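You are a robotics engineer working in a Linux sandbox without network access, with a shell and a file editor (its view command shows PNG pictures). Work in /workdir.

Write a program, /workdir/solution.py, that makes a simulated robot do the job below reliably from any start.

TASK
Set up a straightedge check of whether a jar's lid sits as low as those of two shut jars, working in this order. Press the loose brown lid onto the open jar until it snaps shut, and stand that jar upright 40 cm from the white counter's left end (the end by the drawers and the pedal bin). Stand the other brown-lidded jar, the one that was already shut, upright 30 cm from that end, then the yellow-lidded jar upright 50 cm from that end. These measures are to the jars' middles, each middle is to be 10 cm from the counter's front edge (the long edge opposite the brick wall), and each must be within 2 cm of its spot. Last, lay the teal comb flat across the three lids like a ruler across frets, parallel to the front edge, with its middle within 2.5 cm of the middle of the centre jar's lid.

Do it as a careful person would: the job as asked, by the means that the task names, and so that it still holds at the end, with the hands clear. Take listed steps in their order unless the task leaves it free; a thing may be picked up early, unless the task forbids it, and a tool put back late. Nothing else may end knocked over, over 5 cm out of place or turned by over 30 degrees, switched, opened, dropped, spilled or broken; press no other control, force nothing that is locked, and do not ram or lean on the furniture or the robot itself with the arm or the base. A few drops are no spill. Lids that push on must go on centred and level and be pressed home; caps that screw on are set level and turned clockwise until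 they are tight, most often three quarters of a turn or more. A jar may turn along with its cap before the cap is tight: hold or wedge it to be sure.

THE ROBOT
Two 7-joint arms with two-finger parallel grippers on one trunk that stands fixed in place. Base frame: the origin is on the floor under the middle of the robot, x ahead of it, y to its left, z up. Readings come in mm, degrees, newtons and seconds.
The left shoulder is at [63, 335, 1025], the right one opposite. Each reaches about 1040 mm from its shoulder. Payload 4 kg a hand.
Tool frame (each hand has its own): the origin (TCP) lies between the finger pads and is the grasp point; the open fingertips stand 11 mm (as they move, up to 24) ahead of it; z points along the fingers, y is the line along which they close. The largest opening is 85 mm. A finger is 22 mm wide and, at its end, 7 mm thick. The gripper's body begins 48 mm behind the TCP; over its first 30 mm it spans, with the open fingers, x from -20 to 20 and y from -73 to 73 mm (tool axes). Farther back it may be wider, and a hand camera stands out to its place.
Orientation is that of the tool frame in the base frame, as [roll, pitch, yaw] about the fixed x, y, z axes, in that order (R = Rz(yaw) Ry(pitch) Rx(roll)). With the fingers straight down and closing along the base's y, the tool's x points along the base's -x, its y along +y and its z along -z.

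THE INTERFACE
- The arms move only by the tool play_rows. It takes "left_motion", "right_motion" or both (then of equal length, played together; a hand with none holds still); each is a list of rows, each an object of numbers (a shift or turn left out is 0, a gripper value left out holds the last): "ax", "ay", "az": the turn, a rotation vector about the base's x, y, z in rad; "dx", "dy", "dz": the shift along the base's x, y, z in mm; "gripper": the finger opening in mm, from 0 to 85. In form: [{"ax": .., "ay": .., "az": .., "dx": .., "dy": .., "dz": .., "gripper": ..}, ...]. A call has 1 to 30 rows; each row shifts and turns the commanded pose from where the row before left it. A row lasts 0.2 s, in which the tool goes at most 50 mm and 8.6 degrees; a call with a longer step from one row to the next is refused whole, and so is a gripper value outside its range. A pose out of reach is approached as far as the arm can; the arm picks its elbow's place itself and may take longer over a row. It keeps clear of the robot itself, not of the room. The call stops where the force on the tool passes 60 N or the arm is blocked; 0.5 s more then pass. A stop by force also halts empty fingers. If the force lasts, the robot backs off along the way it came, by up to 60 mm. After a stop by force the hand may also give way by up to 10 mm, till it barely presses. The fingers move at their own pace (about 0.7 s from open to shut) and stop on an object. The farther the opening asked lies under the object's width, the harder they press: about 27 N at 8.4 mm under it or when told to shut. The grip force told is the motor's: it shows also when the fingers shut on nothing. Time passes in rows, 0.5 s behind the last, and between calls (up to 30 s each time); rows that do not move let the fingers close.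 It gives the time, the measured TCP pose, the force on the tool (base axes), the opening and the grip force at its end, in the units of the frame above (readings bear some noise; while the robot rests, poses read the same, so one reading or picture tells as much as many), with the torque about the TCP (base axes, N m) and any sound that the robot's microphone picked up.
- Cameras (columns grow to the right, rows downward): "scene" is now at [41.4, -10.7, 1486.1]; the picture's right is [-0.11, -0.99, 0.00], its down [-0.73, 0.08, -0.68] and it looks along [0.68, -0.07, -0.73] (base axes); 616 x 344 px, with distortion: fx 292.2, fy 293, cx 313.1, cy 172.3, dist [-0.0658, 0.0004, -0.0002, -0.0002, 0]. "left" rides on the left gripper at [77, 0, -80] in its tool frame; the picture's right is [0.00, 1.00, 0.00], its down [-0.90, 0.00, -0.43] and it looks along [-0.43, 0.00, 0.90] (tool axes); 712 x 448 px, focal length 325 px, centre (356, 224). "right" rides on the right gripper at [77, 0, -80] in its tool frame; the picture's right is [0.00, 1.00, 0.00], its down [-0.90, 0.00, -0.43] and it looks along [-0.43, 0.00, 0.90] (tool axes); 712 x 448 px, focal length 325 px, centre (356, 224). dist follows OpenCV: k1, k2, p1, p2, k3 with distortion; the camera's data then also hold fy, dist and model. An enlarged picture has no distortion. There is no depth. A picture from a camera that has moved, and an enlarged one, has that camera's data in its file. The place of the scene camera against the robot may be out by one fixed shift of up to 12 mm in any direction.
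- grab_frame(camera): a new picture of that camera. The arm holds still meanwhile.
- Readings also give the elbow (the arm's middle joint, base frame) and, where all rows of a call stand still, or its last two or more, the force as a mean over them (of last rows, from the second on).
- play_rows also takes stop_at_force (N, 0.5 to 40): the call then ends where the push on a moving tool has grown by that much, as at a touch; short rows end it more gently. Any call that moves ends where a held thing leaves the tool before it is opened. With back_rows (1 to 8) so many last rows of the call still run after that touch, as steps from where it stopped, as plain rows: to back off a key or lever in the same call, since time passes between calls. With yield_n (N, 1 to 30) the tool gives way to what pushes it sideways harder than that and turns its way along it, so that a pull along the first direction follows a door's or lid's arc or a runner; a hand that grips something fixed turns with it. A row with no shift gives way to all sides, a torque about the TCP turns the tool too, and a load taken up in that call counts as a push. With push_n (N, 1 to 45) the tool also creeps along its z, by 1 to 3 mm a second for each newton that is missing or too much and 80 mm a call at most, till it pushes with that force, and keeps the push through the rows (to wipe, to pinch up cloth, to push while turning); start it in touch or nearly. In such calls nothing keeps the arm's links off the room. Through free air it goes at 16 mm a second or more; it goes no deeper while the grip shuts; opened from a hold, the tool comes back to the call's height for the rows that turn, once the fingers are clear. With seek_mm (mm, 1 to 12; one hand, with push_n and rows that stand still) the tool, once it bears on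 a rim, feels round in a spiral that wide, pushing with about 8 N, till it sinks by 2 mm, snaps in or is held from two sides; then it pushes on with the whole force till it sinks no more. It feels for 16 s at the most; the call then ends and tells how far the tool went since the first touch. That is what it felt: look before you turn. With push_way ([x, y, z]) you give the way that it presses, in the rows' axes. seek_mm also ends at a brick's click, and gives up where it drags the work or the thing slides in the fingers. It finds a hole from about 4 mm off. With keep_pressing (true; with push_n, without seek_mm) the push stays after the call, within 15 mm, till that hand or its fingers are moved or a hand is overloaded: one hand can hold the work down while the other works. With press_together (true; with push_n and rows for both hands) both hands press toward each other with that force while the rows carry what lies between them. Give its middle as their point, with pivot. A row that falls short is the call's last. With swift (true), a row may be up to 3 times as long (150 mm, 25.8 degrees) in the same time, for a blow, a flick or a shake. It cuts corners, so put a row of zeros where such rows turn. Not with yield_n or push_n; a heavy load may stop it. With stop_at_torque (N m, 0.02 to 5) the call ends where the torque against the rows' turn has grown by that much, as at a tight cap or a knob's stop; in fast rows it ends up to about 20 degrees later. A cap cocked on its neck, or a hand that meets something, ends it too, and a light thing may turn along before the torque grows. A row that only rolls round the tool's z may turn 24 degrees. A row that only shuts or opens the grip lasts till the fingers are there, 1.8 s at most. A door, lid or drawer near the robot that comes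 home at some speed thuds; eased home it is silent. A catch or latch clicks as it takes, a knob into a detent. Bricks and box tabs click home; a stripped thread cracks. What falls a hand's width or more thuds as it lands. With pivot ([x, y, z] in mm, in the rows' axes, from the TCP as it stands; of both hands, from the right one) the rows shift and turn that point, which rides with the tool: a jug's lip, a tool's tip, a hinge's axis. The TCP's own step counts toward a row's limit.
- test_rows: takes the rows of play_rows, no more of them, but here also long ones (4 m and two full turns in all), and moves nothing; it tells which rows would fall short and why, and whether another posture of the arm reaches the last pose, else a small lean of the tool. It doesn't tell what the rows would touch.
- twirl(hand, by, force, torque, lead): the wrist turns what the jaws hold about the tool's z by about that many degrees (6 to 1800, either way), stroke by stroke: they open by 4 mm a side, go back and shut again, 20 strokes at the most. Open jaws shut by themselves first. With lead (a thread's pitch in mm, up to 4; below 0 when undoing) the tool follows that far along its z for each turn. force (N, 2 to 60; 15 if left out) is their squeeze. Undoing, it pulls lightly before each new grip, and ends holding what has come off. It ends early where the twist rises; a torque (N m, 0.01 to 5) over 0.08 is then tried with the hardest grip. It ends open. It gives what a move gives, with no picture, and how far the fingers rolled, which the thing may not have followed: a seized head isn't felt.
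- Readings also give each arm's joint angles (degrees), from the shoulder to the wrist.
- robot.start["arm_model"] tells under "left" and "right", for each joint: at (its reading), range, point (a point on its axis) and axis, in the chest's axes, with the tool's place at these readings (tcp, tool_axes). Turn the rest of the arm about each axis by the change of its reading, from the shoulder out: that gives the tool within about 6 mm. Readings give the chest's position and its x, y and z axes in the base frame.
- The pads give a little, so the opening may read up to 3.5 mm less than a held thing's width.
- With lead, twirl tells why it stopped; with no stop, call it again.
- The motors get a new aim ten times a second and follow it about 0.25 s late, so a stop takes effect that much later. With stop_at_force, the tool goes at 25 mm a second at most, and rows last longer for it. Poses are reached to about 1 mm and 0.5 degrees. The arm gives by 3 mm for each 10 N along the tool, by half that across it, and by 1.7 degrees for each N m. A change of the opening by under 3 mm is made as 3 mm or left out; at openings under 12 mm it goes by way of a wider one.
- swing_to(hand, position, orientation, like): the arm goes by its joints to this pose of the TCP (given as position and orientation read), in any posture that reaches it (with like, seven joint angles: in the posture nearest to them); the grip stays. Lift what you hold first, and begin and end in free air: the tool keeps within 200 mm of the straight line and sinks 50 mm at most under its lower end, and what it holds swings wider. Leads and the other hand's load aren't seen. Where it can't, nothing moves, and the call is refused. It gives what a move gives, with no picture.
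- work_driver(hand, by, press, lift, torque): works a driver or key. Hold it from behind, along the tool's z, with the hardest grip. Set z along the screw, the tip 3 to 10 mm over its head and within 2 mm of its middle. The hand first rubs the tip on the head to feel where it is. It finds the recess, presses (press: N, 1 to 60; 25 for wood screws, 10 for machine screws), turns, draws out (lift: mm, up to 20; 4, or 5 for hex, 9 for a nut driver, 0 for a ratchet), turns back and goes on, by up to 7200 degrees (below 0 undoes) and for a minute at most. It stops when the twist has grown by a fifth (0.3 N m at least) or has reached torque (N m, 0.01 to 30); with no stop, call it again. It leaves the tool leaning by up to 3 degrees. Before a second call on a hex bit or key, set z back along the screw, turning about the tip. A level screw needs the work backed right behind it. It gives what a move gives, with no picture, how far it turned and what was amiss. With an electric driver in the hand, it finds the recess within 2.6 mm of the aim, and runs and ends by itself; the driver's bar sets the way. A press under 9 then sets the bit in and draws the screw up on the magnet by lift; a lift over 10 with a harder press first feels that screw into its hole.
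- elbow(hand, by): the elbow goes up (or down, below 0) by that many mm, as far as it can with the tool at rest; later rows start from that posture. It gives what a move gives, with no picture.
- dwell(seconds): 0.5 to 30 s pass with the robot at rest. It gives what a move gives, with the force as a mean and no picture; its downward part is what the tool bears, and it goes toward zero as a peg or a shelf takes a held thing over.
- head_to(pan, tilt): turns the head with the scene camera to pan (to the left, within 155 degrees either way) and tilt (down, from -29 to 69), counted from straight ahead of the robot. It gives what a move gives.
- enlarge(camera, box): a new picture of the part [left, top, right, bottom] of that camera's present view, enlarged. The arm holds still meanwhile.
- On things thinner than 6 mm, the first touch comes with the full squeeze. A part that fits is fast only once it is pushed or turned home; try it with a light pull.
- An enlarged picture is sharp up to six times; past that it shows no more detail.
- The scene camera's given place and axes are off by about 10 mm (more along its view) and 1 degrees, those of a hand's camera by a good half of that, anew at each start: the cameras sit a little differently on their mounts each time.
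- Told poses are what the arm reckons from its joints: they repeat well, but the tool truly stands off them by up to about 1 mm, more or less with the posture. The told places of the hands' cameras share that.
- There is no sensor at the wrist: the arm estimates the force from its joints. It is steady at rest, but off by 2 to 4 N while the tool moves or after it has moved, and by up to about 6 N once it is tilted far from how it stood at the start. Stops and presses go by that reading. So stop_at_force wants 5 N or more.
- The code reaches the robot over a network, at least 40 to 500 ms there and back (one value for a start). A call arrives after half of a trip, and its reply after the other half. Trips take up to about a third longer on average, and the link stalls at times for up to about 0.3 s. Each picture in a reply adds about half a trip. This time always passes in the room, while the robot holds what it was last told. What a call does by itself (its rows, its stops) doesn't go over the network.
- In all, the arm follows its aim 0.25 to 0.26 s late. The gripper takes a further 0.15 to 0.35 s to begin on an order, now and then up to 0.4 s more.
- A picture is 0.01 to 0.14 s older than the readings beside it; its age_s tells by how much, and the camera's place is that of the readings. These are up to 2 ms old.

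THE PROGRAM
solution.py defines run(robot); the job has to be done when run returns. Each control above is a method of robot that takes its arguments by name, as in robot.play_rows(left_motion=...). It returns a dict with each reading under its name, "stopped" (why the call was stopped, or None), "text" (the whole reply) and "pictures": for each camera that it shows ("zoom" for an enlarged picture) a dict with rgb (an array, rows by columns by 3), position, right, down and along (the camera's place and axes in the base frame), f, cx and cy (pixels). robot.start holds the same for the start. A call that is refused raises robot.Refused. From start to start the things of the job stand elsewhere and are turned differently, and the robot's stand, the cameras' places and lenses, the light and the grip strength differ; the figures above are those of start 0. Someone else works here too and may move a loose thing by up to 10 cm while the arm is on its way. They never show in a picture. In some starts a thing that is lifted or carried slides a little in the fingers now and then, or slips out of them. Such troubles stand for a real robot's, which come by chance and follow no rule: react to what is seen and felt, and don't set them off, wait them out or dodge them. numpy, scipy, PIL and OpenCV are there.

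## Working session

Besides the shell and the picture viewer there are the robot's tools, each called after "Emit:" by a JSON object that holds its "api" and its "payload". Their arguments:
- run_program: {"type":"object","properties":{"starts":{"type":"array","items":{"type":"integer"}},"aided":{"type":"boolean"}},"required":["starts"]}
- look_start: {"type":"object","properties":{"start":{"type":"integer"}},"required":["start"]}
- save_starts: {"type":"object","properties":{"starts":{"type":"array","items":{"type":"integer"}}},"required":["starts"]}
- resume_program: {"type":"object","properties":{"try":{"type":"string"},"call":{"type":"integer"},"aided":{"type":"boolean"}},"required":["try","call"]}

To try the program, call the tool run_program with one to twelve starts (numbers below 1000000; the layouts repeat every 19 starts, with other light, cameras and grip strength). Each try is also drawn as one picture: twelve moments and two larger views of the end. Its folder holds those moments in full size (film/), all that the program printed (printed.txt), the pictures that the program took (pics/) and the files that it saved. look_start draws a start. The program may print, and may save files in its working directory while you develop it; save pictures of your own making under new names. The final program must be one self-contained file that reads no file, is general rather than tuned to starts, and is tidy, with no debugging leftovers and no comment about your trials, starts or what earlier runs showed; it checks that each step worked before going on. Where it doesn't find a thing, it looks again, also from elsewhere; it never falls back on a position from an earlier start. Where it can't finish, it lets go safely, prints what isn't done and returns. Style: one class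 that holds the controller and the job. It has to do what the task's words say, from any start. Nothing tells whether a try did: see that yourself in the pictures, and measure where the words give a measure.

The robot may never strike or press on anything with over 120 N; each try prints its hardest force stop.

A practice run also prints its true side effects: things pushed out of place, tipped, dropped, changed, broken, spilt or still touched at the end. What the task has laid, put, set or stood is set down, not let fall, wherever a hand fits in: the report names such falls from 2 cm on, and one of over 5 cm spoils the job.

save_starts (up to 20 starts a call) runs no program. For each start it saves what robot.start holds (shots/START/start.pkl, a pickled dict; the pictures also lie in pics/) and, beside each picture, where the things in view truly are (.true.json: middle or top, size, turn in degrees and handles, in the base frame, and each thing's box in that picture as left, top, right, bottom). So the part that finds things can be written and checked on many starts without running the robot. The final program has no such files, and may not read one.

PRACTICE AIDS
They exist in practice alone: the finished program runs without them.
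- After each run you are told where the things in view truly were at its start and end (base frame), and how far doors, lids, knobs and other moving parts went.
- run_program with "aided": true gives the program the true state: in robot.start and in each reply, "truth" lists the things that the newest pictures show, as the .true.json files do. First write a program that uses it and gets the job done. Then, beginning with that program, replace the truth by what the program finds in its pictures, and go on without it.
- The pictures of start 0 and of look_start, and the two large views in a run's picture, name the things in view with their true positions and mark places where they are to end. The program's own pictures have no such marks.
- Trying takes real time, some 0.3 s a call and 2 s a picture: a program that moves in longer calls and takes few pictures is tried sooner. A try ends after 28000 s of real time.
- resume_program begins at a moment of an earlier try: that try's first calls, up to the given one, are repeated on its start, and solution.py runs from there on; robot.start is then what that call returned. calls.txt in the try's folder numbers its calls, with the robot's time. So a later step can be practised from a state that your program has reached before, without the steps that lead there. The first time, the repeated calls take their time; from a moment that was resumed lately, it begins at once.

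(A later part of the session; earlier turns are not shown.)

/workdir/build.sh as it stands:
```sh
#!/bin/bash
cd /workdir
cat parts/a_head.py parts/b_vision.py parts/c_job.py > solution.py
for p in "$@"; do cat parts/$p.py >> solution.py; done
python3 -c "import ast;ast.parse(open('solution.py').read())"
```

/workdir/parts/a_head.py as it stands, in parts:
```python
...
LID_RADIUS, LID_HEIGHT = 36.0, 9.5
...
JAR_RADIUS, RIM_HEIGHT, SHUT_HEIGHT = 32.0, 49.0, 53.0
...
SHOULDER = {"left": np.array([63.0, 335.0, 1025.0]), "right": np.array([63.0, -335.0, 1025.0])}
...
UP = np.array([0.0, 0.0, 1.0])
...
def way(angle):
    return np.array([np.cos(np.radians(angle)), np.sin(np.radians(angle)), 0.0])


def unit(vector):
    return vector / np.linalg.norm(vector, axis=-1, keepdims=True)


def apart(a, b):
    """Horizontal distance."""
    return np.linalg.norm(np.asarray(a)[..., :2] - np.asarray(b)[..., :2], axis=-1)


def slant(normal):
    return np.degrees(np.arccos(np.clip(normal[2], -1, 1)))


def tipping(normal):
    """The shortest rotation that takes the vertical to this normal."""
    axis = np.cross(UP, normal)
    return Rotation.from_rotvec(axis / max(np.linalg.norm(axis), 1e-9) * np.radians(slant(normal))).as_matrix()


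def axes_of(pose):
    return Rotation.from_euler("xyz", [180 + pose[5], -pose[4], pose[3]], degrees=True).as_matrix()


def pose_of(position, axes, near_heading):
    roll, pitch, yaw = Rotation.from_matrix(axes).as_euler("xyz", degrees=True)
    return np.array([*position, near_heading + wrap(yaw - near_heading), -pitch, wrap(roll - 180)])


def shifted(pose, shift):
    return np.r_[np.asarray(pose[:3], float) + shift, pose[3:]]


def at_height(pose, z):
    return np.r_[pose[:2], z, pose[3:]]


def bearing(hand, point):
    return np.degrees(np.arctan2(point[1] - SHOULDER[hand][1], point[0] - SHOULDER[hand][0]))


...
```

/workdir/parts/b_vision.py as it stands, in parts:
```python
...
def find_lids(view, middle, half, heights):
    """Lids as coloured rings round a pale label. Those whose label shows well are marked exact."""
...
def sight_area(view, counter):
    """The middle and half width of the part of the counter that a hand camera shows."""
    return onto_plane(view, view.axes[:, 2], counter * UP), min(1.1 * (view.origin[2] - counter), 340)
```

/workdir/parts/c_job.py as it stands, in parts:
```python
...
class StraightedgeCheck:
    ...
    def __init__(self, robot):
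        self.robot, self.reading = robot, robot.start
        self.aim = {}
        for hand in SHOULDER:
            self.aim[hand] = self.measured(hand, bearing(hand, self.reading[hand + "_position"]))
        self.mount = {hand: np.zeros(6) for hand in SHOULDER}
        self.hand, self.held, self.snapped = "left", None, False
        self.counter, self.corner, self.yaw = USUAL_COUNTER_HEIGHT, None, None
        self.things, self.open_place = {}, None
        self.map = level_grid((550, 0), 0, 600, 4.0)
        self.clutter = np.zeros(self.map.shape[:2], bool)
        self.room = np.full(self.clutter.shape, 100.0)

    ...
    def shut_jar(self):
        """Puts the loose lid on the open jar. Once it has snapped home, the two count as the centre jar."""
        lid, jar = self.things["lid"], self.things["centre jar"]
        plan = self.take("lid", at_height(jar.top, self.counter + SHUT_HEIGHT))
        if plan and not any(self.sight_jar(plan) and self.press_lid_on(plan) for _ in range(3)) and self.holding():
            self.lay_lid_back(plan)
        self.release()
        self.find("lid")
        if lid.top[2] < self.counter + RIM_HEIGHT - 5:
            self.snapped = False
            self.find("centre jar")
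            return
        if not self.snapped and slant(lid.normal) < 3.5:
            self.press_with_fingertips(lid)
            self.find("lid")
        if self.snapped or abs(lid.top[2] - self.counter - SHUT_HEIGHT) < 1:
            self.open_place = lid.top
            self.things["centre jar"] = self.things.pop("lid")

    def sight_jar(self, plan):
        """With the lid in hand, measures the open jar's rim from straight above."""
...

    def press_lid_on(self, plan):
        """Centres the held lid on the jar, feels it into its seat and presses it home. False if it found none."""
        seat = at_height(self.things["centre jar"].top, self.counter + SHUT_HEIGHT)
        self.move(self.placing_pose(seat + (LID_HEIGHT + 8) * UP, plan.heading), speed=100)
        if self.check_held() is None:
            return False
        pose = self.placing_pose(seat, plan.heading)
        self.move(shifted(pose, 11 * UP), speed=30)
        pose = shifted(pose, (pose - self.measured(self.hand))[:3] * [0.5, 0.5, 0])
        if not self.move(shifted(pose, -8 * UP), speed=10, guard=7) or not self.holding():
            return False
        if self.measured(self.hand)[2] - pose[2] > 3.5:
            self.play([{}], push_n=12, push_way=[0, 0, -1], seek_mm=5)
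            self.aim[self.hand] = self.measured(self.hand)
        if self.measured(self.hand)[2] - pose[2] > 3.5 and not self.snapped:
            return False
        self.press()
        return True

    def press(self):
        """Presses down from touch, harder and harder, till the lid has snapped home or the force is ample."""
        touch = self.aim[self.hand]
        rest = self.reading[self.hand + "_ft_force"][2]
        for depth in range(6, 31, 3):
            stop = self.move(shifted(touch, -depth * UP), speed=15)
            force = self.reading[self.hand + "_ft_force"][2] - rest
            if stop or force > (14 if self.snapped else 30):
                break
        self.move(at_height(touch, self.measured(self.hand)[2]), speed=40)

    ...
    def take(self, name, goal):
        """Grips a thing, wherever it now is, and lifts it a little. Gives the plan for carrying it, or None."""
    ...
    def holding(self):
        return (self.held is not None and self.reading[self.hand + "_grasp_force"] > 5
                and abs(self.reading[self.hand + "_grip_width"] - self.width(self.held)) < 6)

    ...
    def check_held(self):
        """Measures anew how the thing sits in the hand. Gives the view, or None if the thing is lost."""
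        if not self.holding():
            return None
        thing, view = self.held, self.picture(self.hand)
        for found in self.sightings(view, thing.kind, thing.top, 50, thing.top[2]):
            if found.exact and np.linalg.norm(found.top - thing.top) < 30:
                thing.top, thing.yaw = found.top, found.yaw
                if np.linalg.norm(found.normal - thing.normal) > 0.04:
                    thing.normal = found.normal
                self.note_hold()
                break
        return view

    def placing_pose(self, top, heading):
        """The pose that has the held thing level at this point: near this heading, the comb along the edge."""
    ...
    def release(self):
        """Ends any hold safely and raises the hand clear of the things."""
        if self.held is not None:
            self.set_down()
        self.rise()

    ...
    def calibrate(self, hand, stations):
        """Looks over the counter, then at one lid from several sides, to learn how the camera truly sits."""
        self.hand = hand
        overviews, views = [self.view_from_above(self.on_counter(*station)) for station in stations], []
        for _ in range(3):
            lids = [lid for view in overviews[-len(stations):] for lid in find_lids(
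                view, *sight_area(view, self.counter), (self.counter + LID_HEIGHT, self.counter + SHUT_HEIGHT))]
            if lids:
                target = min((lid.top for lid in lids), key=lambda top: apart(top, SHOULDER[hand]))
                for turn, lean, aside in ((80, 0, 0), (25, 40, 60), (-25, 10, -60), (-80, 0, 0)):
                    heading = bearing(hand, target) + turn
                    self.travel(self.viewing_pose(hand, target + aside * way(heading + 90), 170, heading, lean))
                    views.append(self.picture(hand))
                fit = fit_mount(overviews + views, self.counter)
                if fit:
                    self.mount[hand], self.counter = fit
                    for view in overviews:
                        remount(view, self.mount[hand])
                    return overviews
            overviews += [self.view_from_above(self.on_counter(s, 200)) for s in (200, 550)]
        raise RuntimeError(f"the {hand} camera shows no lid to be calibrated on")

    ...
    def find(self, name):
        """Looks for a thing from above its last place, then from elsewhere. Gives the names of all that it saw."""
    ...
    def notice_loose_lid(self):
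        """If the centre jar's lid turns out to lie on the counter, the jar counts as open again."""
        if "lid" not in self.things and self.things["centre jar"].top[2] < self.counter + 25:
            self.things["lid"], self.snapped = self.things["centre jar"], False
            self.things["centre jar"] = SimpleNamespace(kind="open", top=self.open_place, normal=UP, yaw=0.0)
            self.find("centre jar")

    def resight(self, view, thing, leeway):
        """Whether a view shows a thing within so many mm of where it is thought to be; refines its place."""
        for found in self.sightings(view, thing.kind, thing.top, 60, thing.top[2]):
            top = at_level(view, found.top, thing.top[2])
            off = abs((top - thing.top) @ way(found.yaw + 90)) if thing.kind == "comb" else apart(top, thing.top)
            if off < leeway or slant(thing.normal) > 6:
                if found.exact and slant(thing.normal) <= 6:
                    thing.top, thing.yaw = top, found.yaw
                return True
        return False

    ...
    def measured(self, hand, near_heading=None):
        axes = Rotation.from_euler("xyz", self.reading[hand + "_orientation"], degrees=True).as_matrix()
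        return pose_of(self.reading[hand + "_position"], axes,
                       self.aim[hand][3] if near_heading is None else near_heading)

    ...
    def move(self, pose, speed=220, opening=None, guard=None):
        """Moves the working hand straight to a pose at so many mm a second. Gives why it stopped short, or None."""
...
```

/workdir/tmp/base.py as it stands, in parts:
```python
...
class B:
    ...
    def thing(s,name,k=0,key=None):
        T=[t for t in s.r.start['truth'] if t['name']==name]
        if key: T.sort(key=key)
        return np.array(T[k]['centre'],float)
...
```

```bash
cd /workdir; ls -d runs/010*; for d in runs/010*; do echo $d; grep -E "EXP|MOUNT" $d/printed.txt | cut -c1-110; grep -E "  held|  jar|resight" $d/printed.txt | sed -E 's/\[[^]]*\] sl//' | head -12 | tr '\n' ';' | sed 's/  */ /g'; echo; done
```

```text
runs/010_start13
runs/010_start5
runs/010_start13
MOUNT right [6.1 2.4 2.6] [-0.23 -0.14 -0.18] counter 899.8
MOUNT left [ 1.3  0.8 -6.8] [-0.36  0.17 -0.23] counter 899.9
EXP 0.0@0 hover [-0.7  0.4] at [-0.6 -0.1  2.3] F [-0.6 -0.5 -0.6] cp [130.  30.] dir 193 IN
EXP 1.2@0 hover [-0.7 -0.2] at [0.6 0.1 5.4] F [-0.3  0.2  4.9] cp [-35.  20.] dir 330 
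EXP 1.2@60 hover [-0.7  0.3] at [-0.2  1.   5.7] F [-0.1  0.1  5.3] cp [-19. -19.] dir 45 
EXP 1.2@120 hover [-1.1  0.2] at [-0.4  0.9  5.5] F [-1.2  0.9  4.9] cp [ 29. -43.] dir 124 
EXP 1.2@180 hover [-0.9 -0.2] at [-1.3 -0.2  5.4] F [-1.4  0.5  5.3] cp [21. 17.] dir 219 
EXP 1.2@240 hover [-1.   0.4] at [-0.4 -1.2  5.6] F [-1.2  0.   5.3] cp [-2. 13.] dir 278 
EXP 1.2@300 hover [-0.7  0.1] at [-0.1 -0.8  5.5] F [-0.3 -0.4  5.6] cp [-9. 34.] dir 285 
EXP 2.0@30 hover [-0.5 -0. ] at [1.1 1.1 5.8] F [-0.7  0.4  5.7] cp [-16. -25.] dir 57 
EXP 2.0@90 hover [-1.2  0.2] at [-0.1  2.1  6. ] F [-1.6  0.2  5. ] cp [ -8. -20.] dir 68 
EXP 2.0@150 hover [-1.6 -0. ] at [-1.4  0.9  5.7] F [-1.6 -0.3  4.4] cp [45.  0.] dir 180 
EXP 2.0@210 hover [-1.   0.4] at [-1.9 -0.6  5.5] F [-1.   0.4  4.4] cp [23. 27.] dir 230 
EXP 2.0@270 hover [-0.7  0.2] at [-0.5 -2.   5.7] F [-0.9 -0.4  5.6] cp [-2. 36.] dir 273 
EXP 2.0@330 hover [-0.7  0.4] at [ 0.9 -0.7  5.7] F [ 0.1 -0.4  6. ] cp [-37.  28.] dir 322 
EXP 3.0@0 hover [-0.6  0.3] at [2.3 0.5 5.7] F [-0.9  0.3  5.3] cp [-4. -6.] dir 56 
EXP 3.0@60 hover [-1.1  0.1] at [1.  2.6 5.9] F [-0.8  0.1  5.4] cp [-19.  -4.] dir 11 
EXP 3.0@120 hover [-1.5 -0.3] at [-1.6  2.2  5.6] F [-1.7  0.   4.7] cp [ 15. -40.] dir 110 
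EXP 3.0@180 hover [-1.4  0.4] at [-3.2 -0.2  5.7] F [-2.9  0.6  7. ] cp [17.  6.] dir 198 
EXP 3.0@240 hover [-1.6  0.2] at [-1.9 -2.3  5.6] F [-1.5  0.8  7.1] cp [ 6. 17.] dir 252 
EXP 3.0@300 hover [-1.5  0.1] at [ 0.9 -2.5  5.6] F [-1.3  0.6  7.6] cp [-22.  12.] dir 332 
 resight True 0.0 err(0.6 0.9 0.4); held: 0.0 err(-0.2 0.7 0.7) change [0.7 0.7 0.6]; held: 0.1 err(0.7 1.1 0.2) change [-0.1 -0.1 0.2]; jar True 0.0 err(0.9 0.8 -0.1); held: 0.0 err(0.2 1.6 0.6) change [-0.1 0.1 -0.1]; held: 0.1 err(0.8 1.1 -0.2) change [ 0.3 -0.1 -0.5]; jar True 0.0 err(0.9 0.5 -0.1); held: 0.1 err(-0.2 1.0 0.1) change [-0.1 0. 0.1];
runs/010_start5
MOUNT right [-0.1  1.2 -4. ] [-0.19 -0.47  0.02] counter 898.9
MOUNT left [1.4 3.8 2.9] [-0.27 -0.09 -0.1 ] counter 899.8
EXP 0.0@0 hover [-0.4 -0.3] at [-0.   0.6  3.9] F [-0.2  0.3  4.5] cp [ 22. -42.] dir 118 IN
EXP 1.2@0 hover [-0.6  0.1] at [1.1 0.9 4.1] F [-0.1 -1.   3.7] cp [-62.  -5.] dir 5 IN
EXP 1.2@60 hover [-0.2  0.5] at [0.5 1.4 3.8] F [ 1.  -0.7  5.1] cp [-59. -12.] dir 11 IN
EXP 1.2@120 hover [-0.6  0.5] at [-0.3  1.6  4.2] F [-1.  -1.1  4.1] cp [-29.  10.] dir 342 IN
EXP 1.2@180 hover [-0.6  0.2] at [-1.5  0.8  4. ] F [-0.8 -2.   4.7] cp [17. 28.] dir 238 IN
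EXP 1.2@240 hover [-0.7  1.1] at [-1.2 -0.7  4.1] F [0.1 0.6 2.2] cp [ -5. -50.] dir 85 IN
EXP 1.2@300 hover [-0.9  0.5] at [ 0.9 -0.3  4. ] F [ 0.4 -2.2  5.3] cp [-36.  51.] dir 305 IN
EXP 2.0@30 hover [-0.1  0.4] at [1.6 1.8 4.3] F [-0.4 -2.2  5.8] cp [-29.  33.] dir 312 
EXP 2.0@90 hover [-0.6  0.3] at [-0.4  2.6  4.1] F [-0.4 -1.   5.4] cp [-15. -22.] dir 56 IN
EXP 2.0@150 hover [-0.6  0.5] at [-2.3  1.1  3.7] F [-0.7 -0.5  6. ] cp [23. -8.] dir 160 IN
EXP 2.0@210 hover [-0.4  0.4] at [-2.4 -1.3  4.2] F [-1.3  0.5  6. ] cp [37. -7.] dir 170 
EXP 2.0@270 hover [-0.1  0.1] at [-0.3 -2.   1.3] F [0.9 2.  0. ] cp [-100. -320.] dir 73 IN
EXP 2.0@330 hover [-0.3  0.2] at [ 1.5 -0.6  4.5] F [-0.4  0.2  5.5] cp [-2. 25.] dir 274 
EXP 3.0@0 hover [-0.3 -0.1] at [2.6 0.4 4.5] F [-0.2 -2.6  5.6] cp [-30.  34.] dir 312 
EXP 3.0@60 hover [-0.9  0.4] at [1.3 2.9 4.4] F [-0.5  0.9  4.8] cp [-23. -23.] dir 45 
EXP 3.0@120 hover [-0.4  0. ] at [-1.8  3.   4.3] F [-1.1 -1.6  5.6] cp [ 18. -16.] dir 138 
EXP 3.0@180 hover [-0.3  0.3] at [-3.4 -0.3  4.4] F [-1.2 -1.3  7.4] cp [36. 14.] dir 200 
EXP 3.0@240 hover [-0.5 -0.5] at [-1.8 -2.5  4.2] F [-1.  -2.1  6.7] cp [13. 21.] dir 237 IN
EXP 3.0@300 hover [-0.1 -0. ] at [ 1.3 -2.4  4.4] F [-1.3 -2.5  7.9] cp [-1. 19.] dir 274 
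 resight True 0.0 err(1.4 0.9 0.3); held: 0.0 err(1.1 -0.2 -1.3) change [ 1.6 -1.5 -1.5]; held: 0.1 err(1.2 0.1 -1.5) change [-0.5 0.5 0.7]; held: 0.1 err(0.6 0.0 -0.6) change [0. 0. 0.]; jar True 0.0 err(1.2 0.8 -0.2); held: 0.1 err(0.7 0.1 -1.3) change [ 0.1 -0.9 -0.8]; held: 0.1 err(1.0 -0.5 -2.0) change [-0.2 0.5 -0. ]; jar True 0.0 err(1.2 0.9 -0.2); held: 0.1 err(0.8 -0.3 -2.2) change [ 0.3 -0.6 0.3]; held: 0.1 err(1.0 0.1 -2.0) change [ 0.3 0.8 -0.4]; jar True 0.0 err(1.5 0.9 -0.2); held: 0.1 err(0.8 -0.2 -1.6) change [-0.1 -0.8 -0. ];
```

```bash
cd /workdir; python3 - <<'E'
import re
p='parts/c_job.py'; s=open(p).read()
s=s.replace('''        self.hand, self.held, self.snapped = "left", None, False
''','''        self.hand, self.held, self.snapped, self.depth_scale = "left", None, False, 1.0
''')
s=s.replace('''                thing.top, thing.yaw = found.top, found.yaw
                if np.linalg.norm(found.normal''','''                thing.top, thing.yaw = view.origin + self.depth_scale * (found.top - view.origin), found.yaw
                if np.linalg.norm(found.normal''')
s=s.replace('''                if found.exact and slant(thing.normal) <= 6:
                    thing.top, thing.yaw = top, found.yaw
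                return True''','''                self.depth_scale = 1.0
                if found.exact and slant(thing.normal) <= 6:
                    thing.top, thing.yaw = top, found.yaw
                    self.depth_scale = np.clip((top - view.origin)[2] / (found.top - view.origin)[2], 0.97, 1.03)
                return True''')
s=s.replace('''            lids = [lid for view in overviews[-len(stations):] for lid in find_lids(
                view, *sight_area(view, self.counter), (self.counter + LID_HEIGHT, self.counter + SHUT_HEIGHT))]
            if lids:
                target = min((lid.top for lid in lids), key=lambda top: apart(top, SHOULDER[hand]))''','''            lids = [lid for view in overviews[-len(stations):] for lid in find_lids(
                view, *sight_area(view, self.counter), (self.counter + LID_HEIGHT, self.counter + SHUT_HEIGHT))]
            if lids:
                target = min(lids, key=lambda lid: (not lid.exact, apart(lid.top, SHOULDER[hand]))).top''')
open(p,'w').write(s)
E
cat > parts/x_seek.py <<'E'

class Exp(Dev):
    def next_step(s):
        lid, jar = s.things["lid"], s.things["centre jar"]
        plan = s.take("lid", at_height(jar.top, s.counter + SHUT_HEIGHT))
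        h=s.hand; print('EXP scale',s.depth_scale)
        for k,(r,a) in enumerate([(0,0)]+[(r,a+d) for r,d in ((2,0),(3,30)) for a in range(0,360,60)]):
            before=jar.top
            if not s.sight_jar(plan): print('EXP no jar'); break
            print('EXP   jar moved',np.round(jar.top-before,1)[:2])
            seat = at_height(jar.top, s.counter + SHUT_HEIGHT)
            s.move(s.placing_pose(seat + (LID_HEIGHT + 8) * UP, plan.heading), speed=100); s.check_held()
            b=bearing(h,seat); u=way(b+180*(k%2))
            seat=seat+r*way(a+b)
            nom = s.placing_pose(seat, plan.heading)
            P=seat-JAR_RADIUS*u-LID_HEIGHT*UP
            R=tipping(unit(UP-np.tan(np.radians(11))*u))
            til=pose_of(P+R@(nom[:3]-P),R@axes_of(nom),nom[3])
            out=[]
            def rec():
                out.append(np.round(s.reading[h+'_ft_force'],0).tolist())
            s.move(shifted(til,-5*u+11*UP),speed=40); rec()
            s.move(shifted(til,-5*u+2*UP),speed=12); rec()
            s.move(shifted(til,4*u+2*UP),speed=10); rec()
            s.move(shifted(nom,7*u+2.5*UP),speed=4); rec()
            m=s.measured(h)
            print('EXP %.1f@%d'%(r,a+180*(k%2)),'z %.1f'%(m[2]-nom[2]),out,'SNAP' if s.snapped else '')
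            if s.snapped: break
            s.move(shifted(nom,6.3*u+2.5*UP),speed=4)
            if k==12: s.press(); print('EXP final',s.snapped)
        s.release()
        return False
def run(robot):
    Exp(robot).run()
E
./build.sh z_dev x_seek
```

```text
(no output)
```

Emit:
{"api": "run_program", "payload": {"starts": [5,13], "aided": true}}

```text
start 5: the program ran to its end; ended at 312 s after 191 calls; force stops 0; side effects: none; picture: runs/011_start5/film.png
truly, at the start (base frame, mm): body butter jar middle [403.0, 120.0, 925.0], turned -45.0 degrees; counter front strip top [559.0, -21.0, 900.0], turned -45.0 degrees; body butter jar middle [629.0, -191.0, 925.0], turned -45.0 degrees; clay mask jar middle [714.0, -92.0, 925.0], turned -45.0 degrees; comb middle [616.0, 52.0, 902.0], turned -45.0 degrees; lid middle [332.0, 191.0, 905.0], turned -45.0 degrees; kitchen scale tare button middle [491.0, 279.0, 919.0], slid to -0.0 (shut 0.0, open 2.0); kitchen scale middle [513.0, 378.0, 909.0], turned -45.0 degrees; lid middle [629.0, -191.0, 948.0], turned -45.0 degrees; hand mirror middle [637.0, 276.0, 906.0], turned 48.0 degrees; spray bottle trigger middle [638.0, 576.0, 1125.0], turned to -0.0 degrees (shut 0.0, open 20.0); lid middle [714.0, -92.0, 948.0], turned -45.0 degrees
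truly, at the end (base frame, mm): body butter jar middle [420.0, 117.0, 925.0], turned -44.0 degrees; counter front strip top [559.0, -21.0, 900.0], turned -45.0 degrees; body butter jar middle [629.0, -191.0, 925.0], turned -45.0 degrees; clay mask jar middle [714.0, -92.0, 925.0], turned -45.0 degrees; comb middle [616.0, 52.0, 902.0], turned -45.0 degrees; lid middle [420.0, 117.0, 948.0], turned -45.0 degrees; kitchen scale middle [513.0, 378.0, 909.0], turned -45.0 degrees; kitchen scale tare button middle [491.0, 279.0, 919.0], slid to -0.0 (shut 0.0, open 2.0); spray bottle trigger middle [638.0, 576.0, 1125.0], turned to -0.0 degrees (shut 0.0, open 20.0); spray bottle middle [668.0, 555.0, 1035.0], turned -35.0 degrees
truly, parts that move: kitchen scale tare button slides from 0 (shut) to 2 (open) mm: -0 at the start, -0 to -0 on the way, -0 at the end; spray bottle trigger turns from 0 (shut) to 20 (open) degrees: -0 at the start, -0 to -0 on the way, -0 at the end; outlet switch turns from -12 (shut) to 12 (open) degrees: -12 at the start, -12 to -12 on the way, -12 at the end; second drawer slides from 0 (shut) to 485 (open) mm: 0 at the start, 0 to 0 on the way, 0 at the end

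start 13: the program ran to its end; ended at 242 s after 183 calls; force stops 0; side effects: none; picture: runs/011_start13/film.png
truly, at the start (base frame, mm): body butter jar middle [531.0, 80.0, 925.0], turned 129.0 degrees; counter front strip top [665.0, -56.0, 900.0], turned -45.0 degrees; body butter jar middle [735.0, -226.0, 925.0], turned -45.0 degrees; clay mask jar middle [820.0, -127.0, 925.0], turned -45.0 degrees; comb middle [707.0, 29.0, 902.0], turned -45.0 degrees; lid middle [438.0, 156.0, 905.0], turned -45.0 degrees; kitchen scale tare button middle [597.0, 243.0, 919.0], slid to -0.0 (shut 0.0, open 2.0); kitchen scale middle [619.0, 343.0, 909.0], turned -45.0 degrees
truly, at the end (base frame, mm): body butter jar middle [560.0, 55.0, 925.0], turned 138.0 degrees; counter front strip top [665.0, -56.0, 900.0], turned -45.0 degrees; body butter jar middle [735.0, -226.0, 925.0], turned -45.0 degrees; clay mask jar middle [820.0, -127.0, 925.0], turned -45.0 degrees; comb middle [707.0, 29.0, 902.0], turned -45.0 degrees; lid middle [560.0, 55.0, 948.0], turned -44.0 degrees; kitchen scale middle [619.0, 343.0, 909.0], turned -45.0 degrees; kitchen scale tare button middle [597.0, 243.0, 919.0], slid to -0.0 (shut 0.0, open 2.0)
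truly, parts that move: kitchen scale tare button slides from 0 (shut) to 2 (open) mm: -0 at the start, -0 to -0 on the way, -0 at the end; top drawer slides from 0 (shut) to 485 (open) mm: -0 at the start, -0 to -0 on the way, -0 at the end; second drawer slides from 0 (shut) to 485 (open) mm: 0 at the start, 0 to 0 on the way, 0 at the end
```

```bash
cd /workdir; for d in runs/011*; do echo $d; grep -E "EXP|MOUNT" $d/printed.txt | cut -c1-130 | sed 's/\.0,/,/g; s/\.0\]/]/g'; grep -E "  held|  jar|resight" $d/printed.txt | sed -E 's/\[[^]]*\] sl//' | head -7 | tr '\n' ';' | sed 's/  */ /g'; echo; done
```

```text
runs/011_start13
MOUNT right [6.3 3.1 2.6] [ 0.04 -0.23 -0.2 ] counter 899.9
MOUNT left [ 1.2  0.4 -6.4] [-0.39  0.19 -0.49] counter 899.3
EXP scale 1.0078367897031897
EXP   jar moved [0.1 0.2]
EXP 0.0@0 z 1.5 [[-1, 0, -0], [-1, 0, 2], [-3, 1, 1], [-0, 0, 1]] 
EXP   jar moved [ 6.3 -4.3]
EXP 2.0@180 z 2.9 [[-1, 0, -1], [-0, -0, 0], [1, -1, -0], [-1, -0, -0]] 
EXP   jar moved [-3.1  1.4]
EXP 2.0@60 z 2.1 [[-1, -0, -1], [-2, 0, 1], [-3, 1, 0], [-1, -0, 0]] 
EXP   jar moved [ 8.6 -4. ]
EXP 2.0@300 z 2.5 [[-2, -0, 1], [-1, -0, 1], [0, -0, -0], [-0, 1, -0]] 
EXP   jar moved [-4.6  4.3]
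EXP 2.0@180 z 1.6 [[1, 0, 0], [-0, 0, 1], [-2, 1, 0], [-2, 0, 0]] 
EXP   jar moved [ 5.5 -4.4]
EXP 2.0@420 z 3.2 [[-2, 0, 1], [-1, -1, 2], [-0, -1, 0], [-1, 0, 0]] 
EXP   jar moved [-6.   0.5]
EXP 2.0@300 z 2.3 [[-1, -0, -1], [-2, 0, 1], [-2, 1, -0], [-1, 1, 1]] 
EXP   jar moved [ 7.  -7.3]
EXP 3.0@210 z 2.4 [[-2, -1, -0], [-2, -1, 1], [-0, -1, -0], [-1, -1, 0]] 
EXP   jar moved [-1.5  2. ]
EXP 3.0@90 z 1.3 [[-1, 0, -0], [-1, 0, 1], [-2, 1, 0], [-3, 0, -1]] 
EXP   jar moved [ 9.5 -2.4]
EXP 3.0@330 z 1.6 [[-1, -0, 0], [-2, -0, -1], [-2, -1, 0], [-1, 1, 0]] 
EXP   jar moved [-4.5  3.9]
EXP 3.0@210 z 2.0 [[-0, 0, 0], [-1, -0, 1], [-2, -0, 1], [-2, -1, -1]] 
EXP   jar moved [ 6.  -5.9]
EXP 3.0@450 z 5.4 [[-3, 0, -0], [-2, -0, 0], [-0, -1, -1], [-1, -2, 6]] 
EXP   jar moved [-4.4 -0.3]
EXP 3.0@330 z 5.2 [[-1, 0, -0], [-2, 1, 4], [-4, 2, 4], [-2, 1, 5]] 
EXP final True
 resight True 0.0 err(0.3 0.9 -0.2); held: 0.1 err(0.2 1.4 -0.6) change [ 0.4 0.6 -0. ]; held: 0.1 err(0.2 1.1 -1.3) change [0.1 0.1 0.2]; jar True 0.0 err(1.0 1.0 -0.7);EXP jar moved [0.1 0.2]; held: 0.1 err(0.2 0.8 -0.7) change [-0.1 0. -0.1]; held: 0.1 err(-0.2 0.9 -1.3) change [ 0.1 -0. -0.3];
runs/011_start5
MOUNT right [-0.3  1.3 -3.8] [-0.15 -0.45 -0.02] counter 898.8
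MOUNT left [1.5 3.9 3. ] [-0.24 -0.11 -0.13] counter 899.7
EXP scale 0.9816700770932897
EXP   jar moved [ 0.1 -2.1]
EXP 0.0@0 z 1.9 [[1, -0, 0], [2, -2, 1], [0, -1, 1], [0, -0, 0]] 
EXP   jar moved [5.9 3.9]
EXP 2.0@180 z 1.9 [[-0, 0, 1], [-0, -0, 1], [1, -2, 0], [1, -0, 1]] 
EXP   jar moved [-1.7 -4.3]
EXP 2.0@60 z 2.7 [[4, 1, -1], [3, 1, 1], [0, -2, -0], [-0, -2, 3]] 
EXP   jar moved [4.4 5.9]
EXP 2.0@300 z 1.6 [[1, -3, 1], [1, -3, 1], [2, -2, 1], [1, -2, 1]] 
EXP   jar moved [-4.5 -5.5]
EXP 2.0@180 z 6.0 [[2, 0, 0], [1, 1, -0], [-0, -1, 1], [-0, -3, 7]] 
EXP   jar moved [5.1 3.2]
EXP 2.0@420 z 6.2 [[-0, 0, 0], [1, 0, 2], [3, 2, 2], [3, 3, 7]] 
EXP   jar moved [-4.3 -7. ]
EXP 2.0@300 z 1.7 [[2, 2, -2], [1, -0, 1], [1, -2, 0], [2, -1, -1]] 
EXP   jar moved [7.2 4.3]
EXP 3.0@210 z 2.8 [[0, -0, -1], [2, -0, 0], [3, 1, -1], [1, 0, 3]] 
EXP   jar moved [-3.9 -3.3]
EXP 3.0@90 z 1.9 [[-0, 1, -1], [2, -1, -0], [1, -0, 1], [2, -1, -0]] 
EXP   jar moved [2.9 6.2]
EXP 3.0@330 z 1.8 [[-0, 0, 0], [1, -1, 1], [2, 1, -0], [1, -1, 0]] 
EXP   jar moved [-5.7 -7.5]
EXP 3.0@210 z 1.6 [[1, -1, -1], [1, -0, 0], [-1, -0, -0], [0, -1, -2]] 
EXP   jar moved [5.2 1.1]
EXP 3.0@450 z 5.9 [[1, -2, -0], [1, -0, -0], [1, -0, -1], [4, 1, 7]] 
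EXP   jar moved [-2.6 -6.4]
EXP 3.0@330 z 1.5 [[2, 1, 0], [-0, -1, 1], [1, -1, 0], [2, -1, 1]] 
EXP final True
 resight True 0.0 err(1.2 0.8 0.2); held: 0.1 err(0.5 0.6 -0.1) change [ 0.9 0.2 -0.3]; held: 0.1 err(1.2 1.3 0.4) change [ 0.6 -0.1 0.3]; jar True 0.0 err(1.4 0.4 -0.3);EXP jar moved [ 0.1 -2.1]; held: 0.0 err(1.4 1.2 -0.3) change [-0.7 0.3 0.6]; held: 0.4 err(1.0 1.0 -0.5) change [ 0.8 -0. -0.9];
```

```bash
cd /workdir; python3 - <<'E'
p='parts/c_job.py'; s=open(p).read()
a=s.index('    def press_lid_on(self, plan):'); b=s.index('    def press(self):')
s=s[:a]+'''    def press_lid_on(self, plan):
        """Hooks the held lid over one side of the rim, which centres the two, rolls it level and presses it home.

        Gives False, without having pressed, if the lid did not sink into its seat.
        """
        seat = at_height(self.things["centre jar"].top, self.counter + SHUT_HEIGHT)
        self.move(self.placing_pose(seat + (LID_HEIGHT + 8) * UP, plan.heading), speed=100)
        if self.check_held() is None:
            return False
        level, onward = self.placing_pose(seat, plan.heading), way(bearing(self.hand, seat))
        edge, tilt = seat - JAR_RADIUS * onward - LID_HEIGHT * UP, tipping(unit(UP - 0.23 * onward))
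        tilted = pose_of(edge + tilt @ (level[:3] - edge), tilt @ axes_of(level), level[3])
        self.move(shifted(tilted, 11 * UP - 7 * onward), speed=40)
        for pose, ahead, above, speed in ((tilted, -7, 1.5, 12), (tilted, 4, 1.5, 10), (level, 7, 2.5, 4)):
            if self.move(shifted(pose, ahead * onward + above * UP), speed=speed, guard=12) or not self.holding():
                return self.snapped
        if self.held.top[2] - seat[2] > 4:
            return self.snapped
        if self.move(shifted(level, 6.5 * onward - 8 * UP), speed=8, guard=7) and self.holding():
            self.press()
            return True
        return self.snapped

'''+s[b:]
s=s.replace('''        plan = self.take("lid", at_height(jar.top, self.counter + SHUT_HEIGHT))
        if plan and not any(self.sight_jar(plan) and self.press_lid_on(plan) for _ in range(3)) and self.holding():
''','''        plan = self.take("lid", at_height(jar.top, self.counter + SHUT_HEIGHT))
        self.snapped = False
        if plan and not any(self.sight_jar(plan) and self.press_lid_on(plan) for _ in range(4)) and self.holding():
''')
s=s.replace('''            self.snapped = False
            self.find("centre jar")
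            return
''','''            self.find("centre jar")
            return
''')
s=s.replace('''            self.things["lid"], self.snapped = self.things["centre jar"], False
''','''            self.things["lid"] = self.things["centre jar"]
''')
open(p,'w').write(s)
E
./build.sh z_dev
cat > tmp/chk.py <<'E'
import sys,re,glob
for d in sys.argv[1:]:
    t=open(d+'/printed.txt').read()
    steps=[l[:34] for l in t.split('\n') if re.match(r'(Shutting|Standing|Setting|Laying|Done|Stopped|Traceback|HOOK)',l)]
    steps=[re.sub(r'Shutting the open jar.','L',re.sub(r'Standing the (\w).*',r'\1',re.sub(r'Laying the comb.','K',re.sub(r'Done.*','Done',s)))) for s in steps]
    big=[m for m in re.findall(r'change \[([^]]*)\]',t) if max(abs(float(x)) for x in m.split())>2.5]
    print(d,' '.join(steps),'| sights',len(re.findall(r'  jar (True|False)',t)),'snap',t.count('snap'),'thud',t.count('thud'),'LOST',t.count('LOST'),'resightF',t.count('resight False'),'plans',t.count('  plan '),'pics',t.count('PIC'),'slides',big)
E
```

```text
(no output)
```

Emit:
{"api": "run_program", "payload": {"starts": [0,1,2,3,4,6,7,13], "aided": true}}

```text
start 0: the program ran to its end; ended at 218 s after 143 calls; force stops 0; side effects: none; picture: runs/012_start0/film.png
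truly, at the start (base frame, mm): body butter jar middle [446.0, 96.0, 925.0], turned 80.0 degrees; counter front strip top [594.0, -56.0, 900.0], turned -45.0 degrees; body butter jar middle [665.0, -226.0, 925.0], turned -45.0 degrees; clay mask jar middle [750.0, -127.0, 925.0], turned -45.0 degrees; comb middle [636.0, 29.0, 902.0], turned -45.0 degrees; lid middle [368.0, 156.0, 905.0], turned -45.0 degrees; kitchen scale tare button middle [526.0, 243.0, 919.0], slid to -0.0 (shut 0.0, open 2.0); lid middle [665.0, -226.0, 948.0], turned -45.0 degrees; kitchen scale middle [548.0, 343.0, 909.0], turned -45.0 degrees; lid middle [750.0, -127.0, 948.0], turned -45.0 degrees
truly, at the end (base frame, mm): body butter jar middle [567.0, -72.0, 925.0], turned 81.0 degrees; body butter jar middle [494.0, 0.0, 925.0], turned -45.0 degrees; clay mask jar middle [636.0, -143.0, 925.0], turned -45.0 degrees; comb middle [569.0, -70.0, 955.0], turned -45.0 degrees; lid middle [567.0, -72.0, 948.0], turned -45.0 degrees; kitchen scale middle [548.0, 343.0, 909.0], turned -45.0 degrees; kitchen scale tare button middle [526.0, 243.0, 919.0], slid to -0.0 (shut 0.0, open 2.0); spray bottle trigger middle [673.0, 541.0, 1125.0], turned to -0.0 degrees (shut 0.0, open 20.0)
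truly, parts that move: kitchen scale tare button slides from 0 (shut) to 2 (open) mm: -0 at the start, -0 to -0 on the way, -0 at the end; spray bottle trigger turns from 0 (shut) to 20 (open) degrees: -0 at the start, -0 to -0 on the way, -0 at the end; outlet switch turns from -12 (shut) to 12 (open) degrees: -12 at the start, -12 to -12 on the way, -12 at the end; second drawer slides from 0 (shut) to 485 (open) mm: 0 at the start, 0 to 0 on the way, 0 at the end

start 1: the program ran to its end; ended at 196 s after 141 calls; force stops 0; side effects: none; picture: runs/012_start1/film.png
truly, at the start (base frame, mm): body butter jar middle [438.0, 85.0, 925.0], turned -45.0 degrees; counter front strip top [594.0, -56.0, 900.0], turned -45.0 degrees; body butter jar middle [665.0, -226.0, 925.0], turned -45.0 degrees; clay mask jar middle [750.0, -127.0, 925.0], turned -45.0 degrees; comb middle [642.0, 12.0, 902.0], turned -45.0 degrees; lid middle [368.0, 156.0, 905.0], turned -45.0 degrees; kitchen scale tare button middle [526.0, 243.0, 919.0], slid to -0.0 (shut 0.0, open 2.0); kitchen scale middle [548.0, 343.0, 909.0], turned -45.0 degrees; lid middle [665.0, -226.0, 948.0], turned -45.0 degrees; hand mirror middle [672.0, 241.0, 906.0], turned 48.0 degrees; lid middle [750.0, -127.0, 948.0], turned -45.0 degrees; spray bottle trigger middle [673.0, 541.0, 1125.0], turned to -0.0 degrees (shut 0.0, open 20.0)
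truly, at the end (base frame, mm): body butter jar middle [567.0, -73.0, 925.0], turned -45.0 degrees; body butter jar middle [496.0, -1.0, 925.0], turned -45.0 degrees; clay mask jar middle [637.0, -143.0, 925.0], turned -45.0 degrees; comb middle [567.0, -72.0, 955.0], turned -45.0 degrees; lid middle [567.0, -73.0, 948.0], turned -44.0 degrees; kitchen scale middle [548.0, 343.0, 909.0], turned -45.0 degrees; kitchen scale tare button middle [526.0, 243.0, 919.0], slid to -0.0 (shut 0.0, open 2.0); spray bottle trigger middle [673.0, 541.0, 1125.0], turned to -0.0 degrees (shut 0.0, open 20.0)
truly, parts that move: kitchen scale tare button slides from 0 (shut) to 2 (open) mm: -0 at the start, -0 to -0 on the way, -0 at the end; spray bottle trigger turns from 0 (shut) to 20 (open) degrees: -0 at the start, -0 to -0 on the way, -0 at the end; outlet switch turns from -12 (shut) to 12 (open) degrees: -12 at the start, -12 to -12 on the way, -12 at the end; second drawer slides from 0 (shut) to 485 (open) mm: 0 at the start, 0 to 0 on the way, 0 at the end

start 2: the program ran to its end; ended at 208 s after 141 calls; force stops 0; side effects: none; picture: runs/012_start2/film.png
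truly, at the start (base frame, mm): body butter jar middle [438.0, 85.0, 925.0], turned -45.0 degrees; counter front strip top [594.0, -56.0, 900.0], turned -45.0 degrees; body butter jar middle [665.0, -226.0, 925.0], turned -45.0 degrees; clay mask jar middle [750.0, -127.0, 925.0], turned -45.0 degrees; comb middle [659.0, 26.0, 902.0], turned -45.0 degrees; lid middle [368.0, 156.0, 905.0], turned -45.0 degrees; kitchen scale tare button middle [526.0, 243.0, 919.0], slid to -0.0 (shut 0.0, open 2.0); lid middle [665.0, -226.0, 948.0], turned -45.0 degrees; kitchen scale middle [548.0, 343.0, 909.0], turned -45.0 degrees; hand mirror middle [672.0, 241.0, 906.0], turned 48.0 degrees; lid middle [750.0, -127.0, 948.0], turned -45.0 degrees
truly, at the end (base frame, mm): body butter jar middle [568.0, -71.0, 925.0], turned -43.0 degrees; body butter jar middle [496.0, -1.0, 925.0], turned -45.0 degrees; clay mask jar middle [637.0, -143.0, 925.0], turned -45.0 degrees; comb middle [571.0, -70.0, 955.0], turned -45.0 degrees; lid middle [568.0, -71.0, 948.0], turned -45.0 degrees; kitchen scale middle [548.0, 343.0, 909.0], turned -45.0 degrees; spray bottle trigger middle [673.0, 541.0, 1125.0], turned to -0.0 degrees (shut 0.0, open 20.0)
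truly, parts that move: kitchen scale tare button slides from 0 (shut) to 2 (open) mm: -0 at the start, -0 to -0 on the way, -0 at the end; spray bottle trigger turns from 0 (shut) to 20 (open) degrees: -0 at the start, -0 to -0 on the way, -0 at the end; outlet switch turns from -12 (shut) to 12 (open) degrees: -12 at the start, -12 to -12 on the way, -12 at the end; second drawer slides from 0 (shut) to 485 (open) mm: 0 at the start, 0 to 0 on the way, 0 at the end

start 3: the program ran to its end; ended at 206 s after 149 calls; force stops 0; side effects: none; picture: runs/012_start3/film.png
truly, at the start (base frame, mm): body butter jar middle [476.0, 66.0, 925.0], turned 123.0 degrees; counter front strip top [629.0, -92.0, 900.0], turned -45.0 degrees; body butter jar middle [700.0, -261.0, 925.0], turned -45.0 degrees; clay mask jar middle [785.0, -162.0, 925.0], turned -45.0 degrees; comb middle [672.0, -7.0, 902.0], turned -45.0 degrees; lid middle [403.0, 120.0, 905.0], turned -45.0 degrees; kitchen scale tare button middle [561.0, 208.0, 919.0], slid to -0.0 (shut 0.0, open 2.0); lid middle [700.0, -261.0, 948.0], turned -45.0 degrees; kitchen scale middle [583.0, 308.0, 909.0], turned -45.0 degrees; lid middle [785.0, -162.0, 948.0], turned -45.0 degrees
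truly, at the end (base frame, mm): body butter jar middle [602.0, -109.0, 925.0], turned 123.0 degrees; body butter jar middle [528.0, -39.0, 925.0], turned -45.0 degrees; clay mask jar middle [670.0, -178.0, 925.0], turned -45.0 degrees; comb middle [603.0, -109.0, 955.0], turned -44.0 degrees; lid middle [602.0, -109.0, 948.0], turned -45.0 degrees; kitchen scale middle [583.0, 308.0, 909.0], turned -45.0 degrees; spray bottle trigger middle [709.0, 506.0, 1125.0], turned to -0.0 degrees (shut 0.0, open 20.0)
truly, parts that move: kitchen scale tare button slides from 0 (shut) to 2 (open) mm: -0 at the start, -0 to -0 on the way, -0 at the end; spray bottle trigger turns from 0 (shut) to 20 (open) degrees: -0 at the start, -0 to -0 on the way, -0 at the end; outlet switch turns from -12 (shut) to 12 (open) degrees: -12 at the start, -12 to -12 on the way, -12 at the end; second drawer slides from 0 (shut) to 485 (open) mm: 0 at the start, 0 to 0 on the way, 0 at the end

start 4: the program ran to its end; ended at 200 s after 140 calls; force stops 0; side effects: none; picture: runs/012_start4/film.png
truly, at the start (base frame, mm): body butter jar middle [474.0, 120.0, 925.0], turned -45.0 degrees; counter front strip top [629.0, -21.0, 900.0], turned -45.0 degrees; body butter jar middle [700.0, -191.0, 925.0], turned -45.0 degrees; clay mask jar middle [785.0, -92.0, 925.0], turned -45.0 degrees; comb middle [665.0, 75.0, 902.0], turned -45.0 degrees; lid middle [403.0, 191.0, 905.0], turned -45.0 degrees; lid middle [700.0, -191.0, 948.0], turned -45.0 degrees; kitchen scale tare button middle [561.0, 279.0, 919.0], slid to -0.0 (shut 0.0, open 2.0); lid middle [785.0, -92.0, 948.0], turned -45.0 degrees; kitchen scale middle [583.0, 379.0, 909.0], turned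 -45.0 degrees
truly, at the end (base frame, mm): body butter jar middle [603.0, -39.0, 925.0], turned -43.0 degrees; body butter jar middle [532.0, 34.0, 925.0], turned -45.0 degrees; clay mask jar middle [672.0, -108.0, 925.0], turned -45.0 degrees; comb middle [602.0, -40.0, 955.0], turned -45.0 degrees; lid middle [603.0, -39.0, 948.0], turned -43.0 degrees; kitchen scale middle [583.0, 379.0, 909.0], turned -45.0 degrees; spray bottle trigger middle [709.0, 576.0, 1125.0], turned to -0.0 degrees (shut 0.0, open 20.0)
truly, parts that move: kitchen scale tare button slides from 0 (shut) to 2 (open) mm: -0 at the start, -0 to -0 on the way, -0 at the end; spray bottle trigger turns from 0 (shut) to 20 (open) degrees: -0 at the start, -0 to -0 on the way, -0 at the end; outlet switch turns from -12 (shut) to 12 (open) degrees: -12 at the start, -12 to -12 on the way, -12 at the end; second drawer slides from 0 (shut) to 485 (open) mm: 0 at the start, 0 to 0 on the way, 0 at the end

start 6: the program ran to its end; ended at 250 s after 165 calls; force stops 0; side effects: none; picture: runs/012_start6/film.png
truly, at the start (base frame, mm): body butter jar middle [443.0, 103.0, 925.0], turned 132.0 degrees; counter front strip top [594.0, -56.0, 900.0], turned -45.0 degrees; body butter jar middle [665.0, -226.0, 925.0], turned -45.0 degrees; clay mask jar middle [750.0, -127.0, 925.0], turned -45.0 degrees; comb middle [640.0, 46.0, 902.0], turned -45.0 degrees; lid middle [368.0, 156.0, 905.0], turned -45.0 degrees; kitchen scale tare button middle [526.0, 243.0, 919.0], slid to -0.0 (shut 0.0, open 2.0); kitchen scale middle [548.0, 343.0, 909.0], turned -45.0 degrees; lid middle [665.0, -226.0, 948.0], turned -45.0 degrees
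truly, at the end (base frame, mm): body butter jar middle [567.0, -70.0, 925.0], turned 134.0 degrees; body butter jar middle [494.0, 0.0, 925.0], turned -45.0 degrees; clay mask jar middle [635.0, -141.0, 925.0], turned -45.0 degrees; comb middle [569.0, -70.0, 955.0], turned -45.0 degrees; lid middle [567.0, -70.0, 948.0], turned -45.0 degrees; kitchen scale middle [548.0, 343.0, 909.0], turned -45.0 degrees; kitchen scale tare button middle [526.0, 243.0, 919.0], slid to -0.0 (shut 0.0, open 2.0); spray bottle trigger middle [673.0, 541.0, 1125.0], turned to -0.0 degrees (shut 0.0, open 20.0)
truly, parts that move: kitchen scale tare button slides from 0 (shut) to 2 (open) mm: -0 at the start, -0 to -0 on the way, -0 at the end; spray bottle trigger turns from 0 (shut) to 20 (open) degrees: -0 at the start, -0 to -0 on the way, -0 at the end; outlet switch turns from -12 (shut) to 12 (open) degrees: -12 at the start, -12 to -12 on the way, -12 at the end; second drawer slides from 0 (shut) to 485 (open) mm: 0 at the start, 0 to 0 on the way, 0 at the end

start 7: the program ran to its end; ended at 218 s after 140 calls; force stops 0; side effects: none; picture: runs/012_start7/film.png
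truly, at the start (base frame, mm): body butter jar middle [457.0, 77.0, 925.0], turned 75.0 degrees; counter front strip top [594.0, -56.0, 900.0], turned -45.0 degrees; body butter jar middle [665.0, -226.0, 925.0], turned -45.0 degrees; clay mask jar middle [750.0, -127.0, 925.0], turned -45.0 degrees; comb middle [636.0, 29.0, 902.0], turned -45.0 degrees; lid middle [368.0, 156.0, 905.0], turned -45.0 degrees; lid middle [665.0, -226.0, 948.0], turned -45.0 degrees; kitchen scale tare button middle [526.0, 243.0, 919.0], slid to -0.0 (shut 0.0, open 2.0); kitchen scale middle [548.0, 343.0, 909.0], turned -45.0 degrees; lid middle [750.0, -127.0, 948.0], turned -45.0 degrees
truly, at the end (base frame, mm): body butter jar middle [565.0, -71.0, 925.0], turned 75.0 degrees; body butter jar middle [494.0, -1.0, 925.0], turned -45.0 degrees; clay mask jar middle [635.0, -142.0, 925.0], turned -45.0 degrees; comb middle [567.0, -72.0, 955.0], turned -45.0 degrees; lid middle [565.0, -71.0, 948.0], turned -44.0 degrees; kitchen scale middle [548.0, 343.0, 909.0], turned -45.0 degrees; kitchen scale tare button middle [526.0, 243.0, 919.0], slid to -0.0 (shut 0.0, open 2.0); spray bottle trigger middle [673.0, 541.0, 1125.0], turned to -0.0 degrees (shut 0.0, open 20.0)
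truly, parts that move: kitchen scale tare button slides from 0 (shut) to 2 (open) mm: -0 at the start, -0 to -0 on the way, -0 at the end; spray bottle trigger turns from 0 (shut) to 20 (open) degrees: -0 at the start, -0 to -0 on the way, -0 at the end; outlet switch turns from -12 (shut) to 12 (open) degrees: -12 at the start, -12 to -12 on the way, -12 at the end; second drawer slides from 0 (shut) to 485 (open) mm: 0 at the start, 0 to 0 on the way, 0 at the end

start 13: the program ran to its end; ended at 205 s after 145 calls; force stops 0; side effects: none; picture: runs/012_start13/film.png
truly, at the start (base frame, mm): body butter jar middle [531.0, 80.0, 925.0], turned 129.0 degrees; counter front strip top [665.0, -56.0, 900.0], turned -45.0 degrees; body butter jar middle [735.0, -226.0, 925.0], turned -45.0 degrees; clay mask jar middle [820.0, -127.0, 925.0], turned -45.0 degrees; comb middle [707.0, 29.0, 902.0], turned -45.0 degrees; lid middle [438.0, 156.0, 905.0], turned -45.0 degrees; kitchen scale tare button middle [597.0, 243.0, 919.0], slid to -0.0 (shut 0.0, open 2.0); kitchen scale middle [619.0, 343.0, 909.0], turned -45.0 degrees
truly, at the end (base frame, mm): body butter jar middle [637.0, -70.0, 925.0], turned 128.0 degrees; body butter jar middle [566.0, -3.0, 925.0], turned -45.0 degrees; clay mask jar middle [707.0, -143.0, 925.0], turned -45.0 degrees; comb middle [639.0, -70.0, 955.0], turned -45.0 degrees; lid middle [637.0, -70.0, 948.0], turned -44.0 degrees; kitchen scale middle [619.0, 343.0, 909.0], turned -45.0 degrees; kitchen scale tare button middle [597.0, 243.0, 919.0], slid to -0.0 (shut 0.0, open 2.0)
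truly, parts that move: kitchen scale tare button slides from 0 (shut) to 2 (open) mm: -0 at the start, -0 to -0 on the way, -0 at the end; top drawer slides from 0 (shut) to 485 (open) mm: -0 at the start, -0 to -0 on the way, -0 at the end; second drawer slides from 0 (shut) to 485 (open) mm: 0 at the start, 0 to 0 on the way, 0 at the end
```

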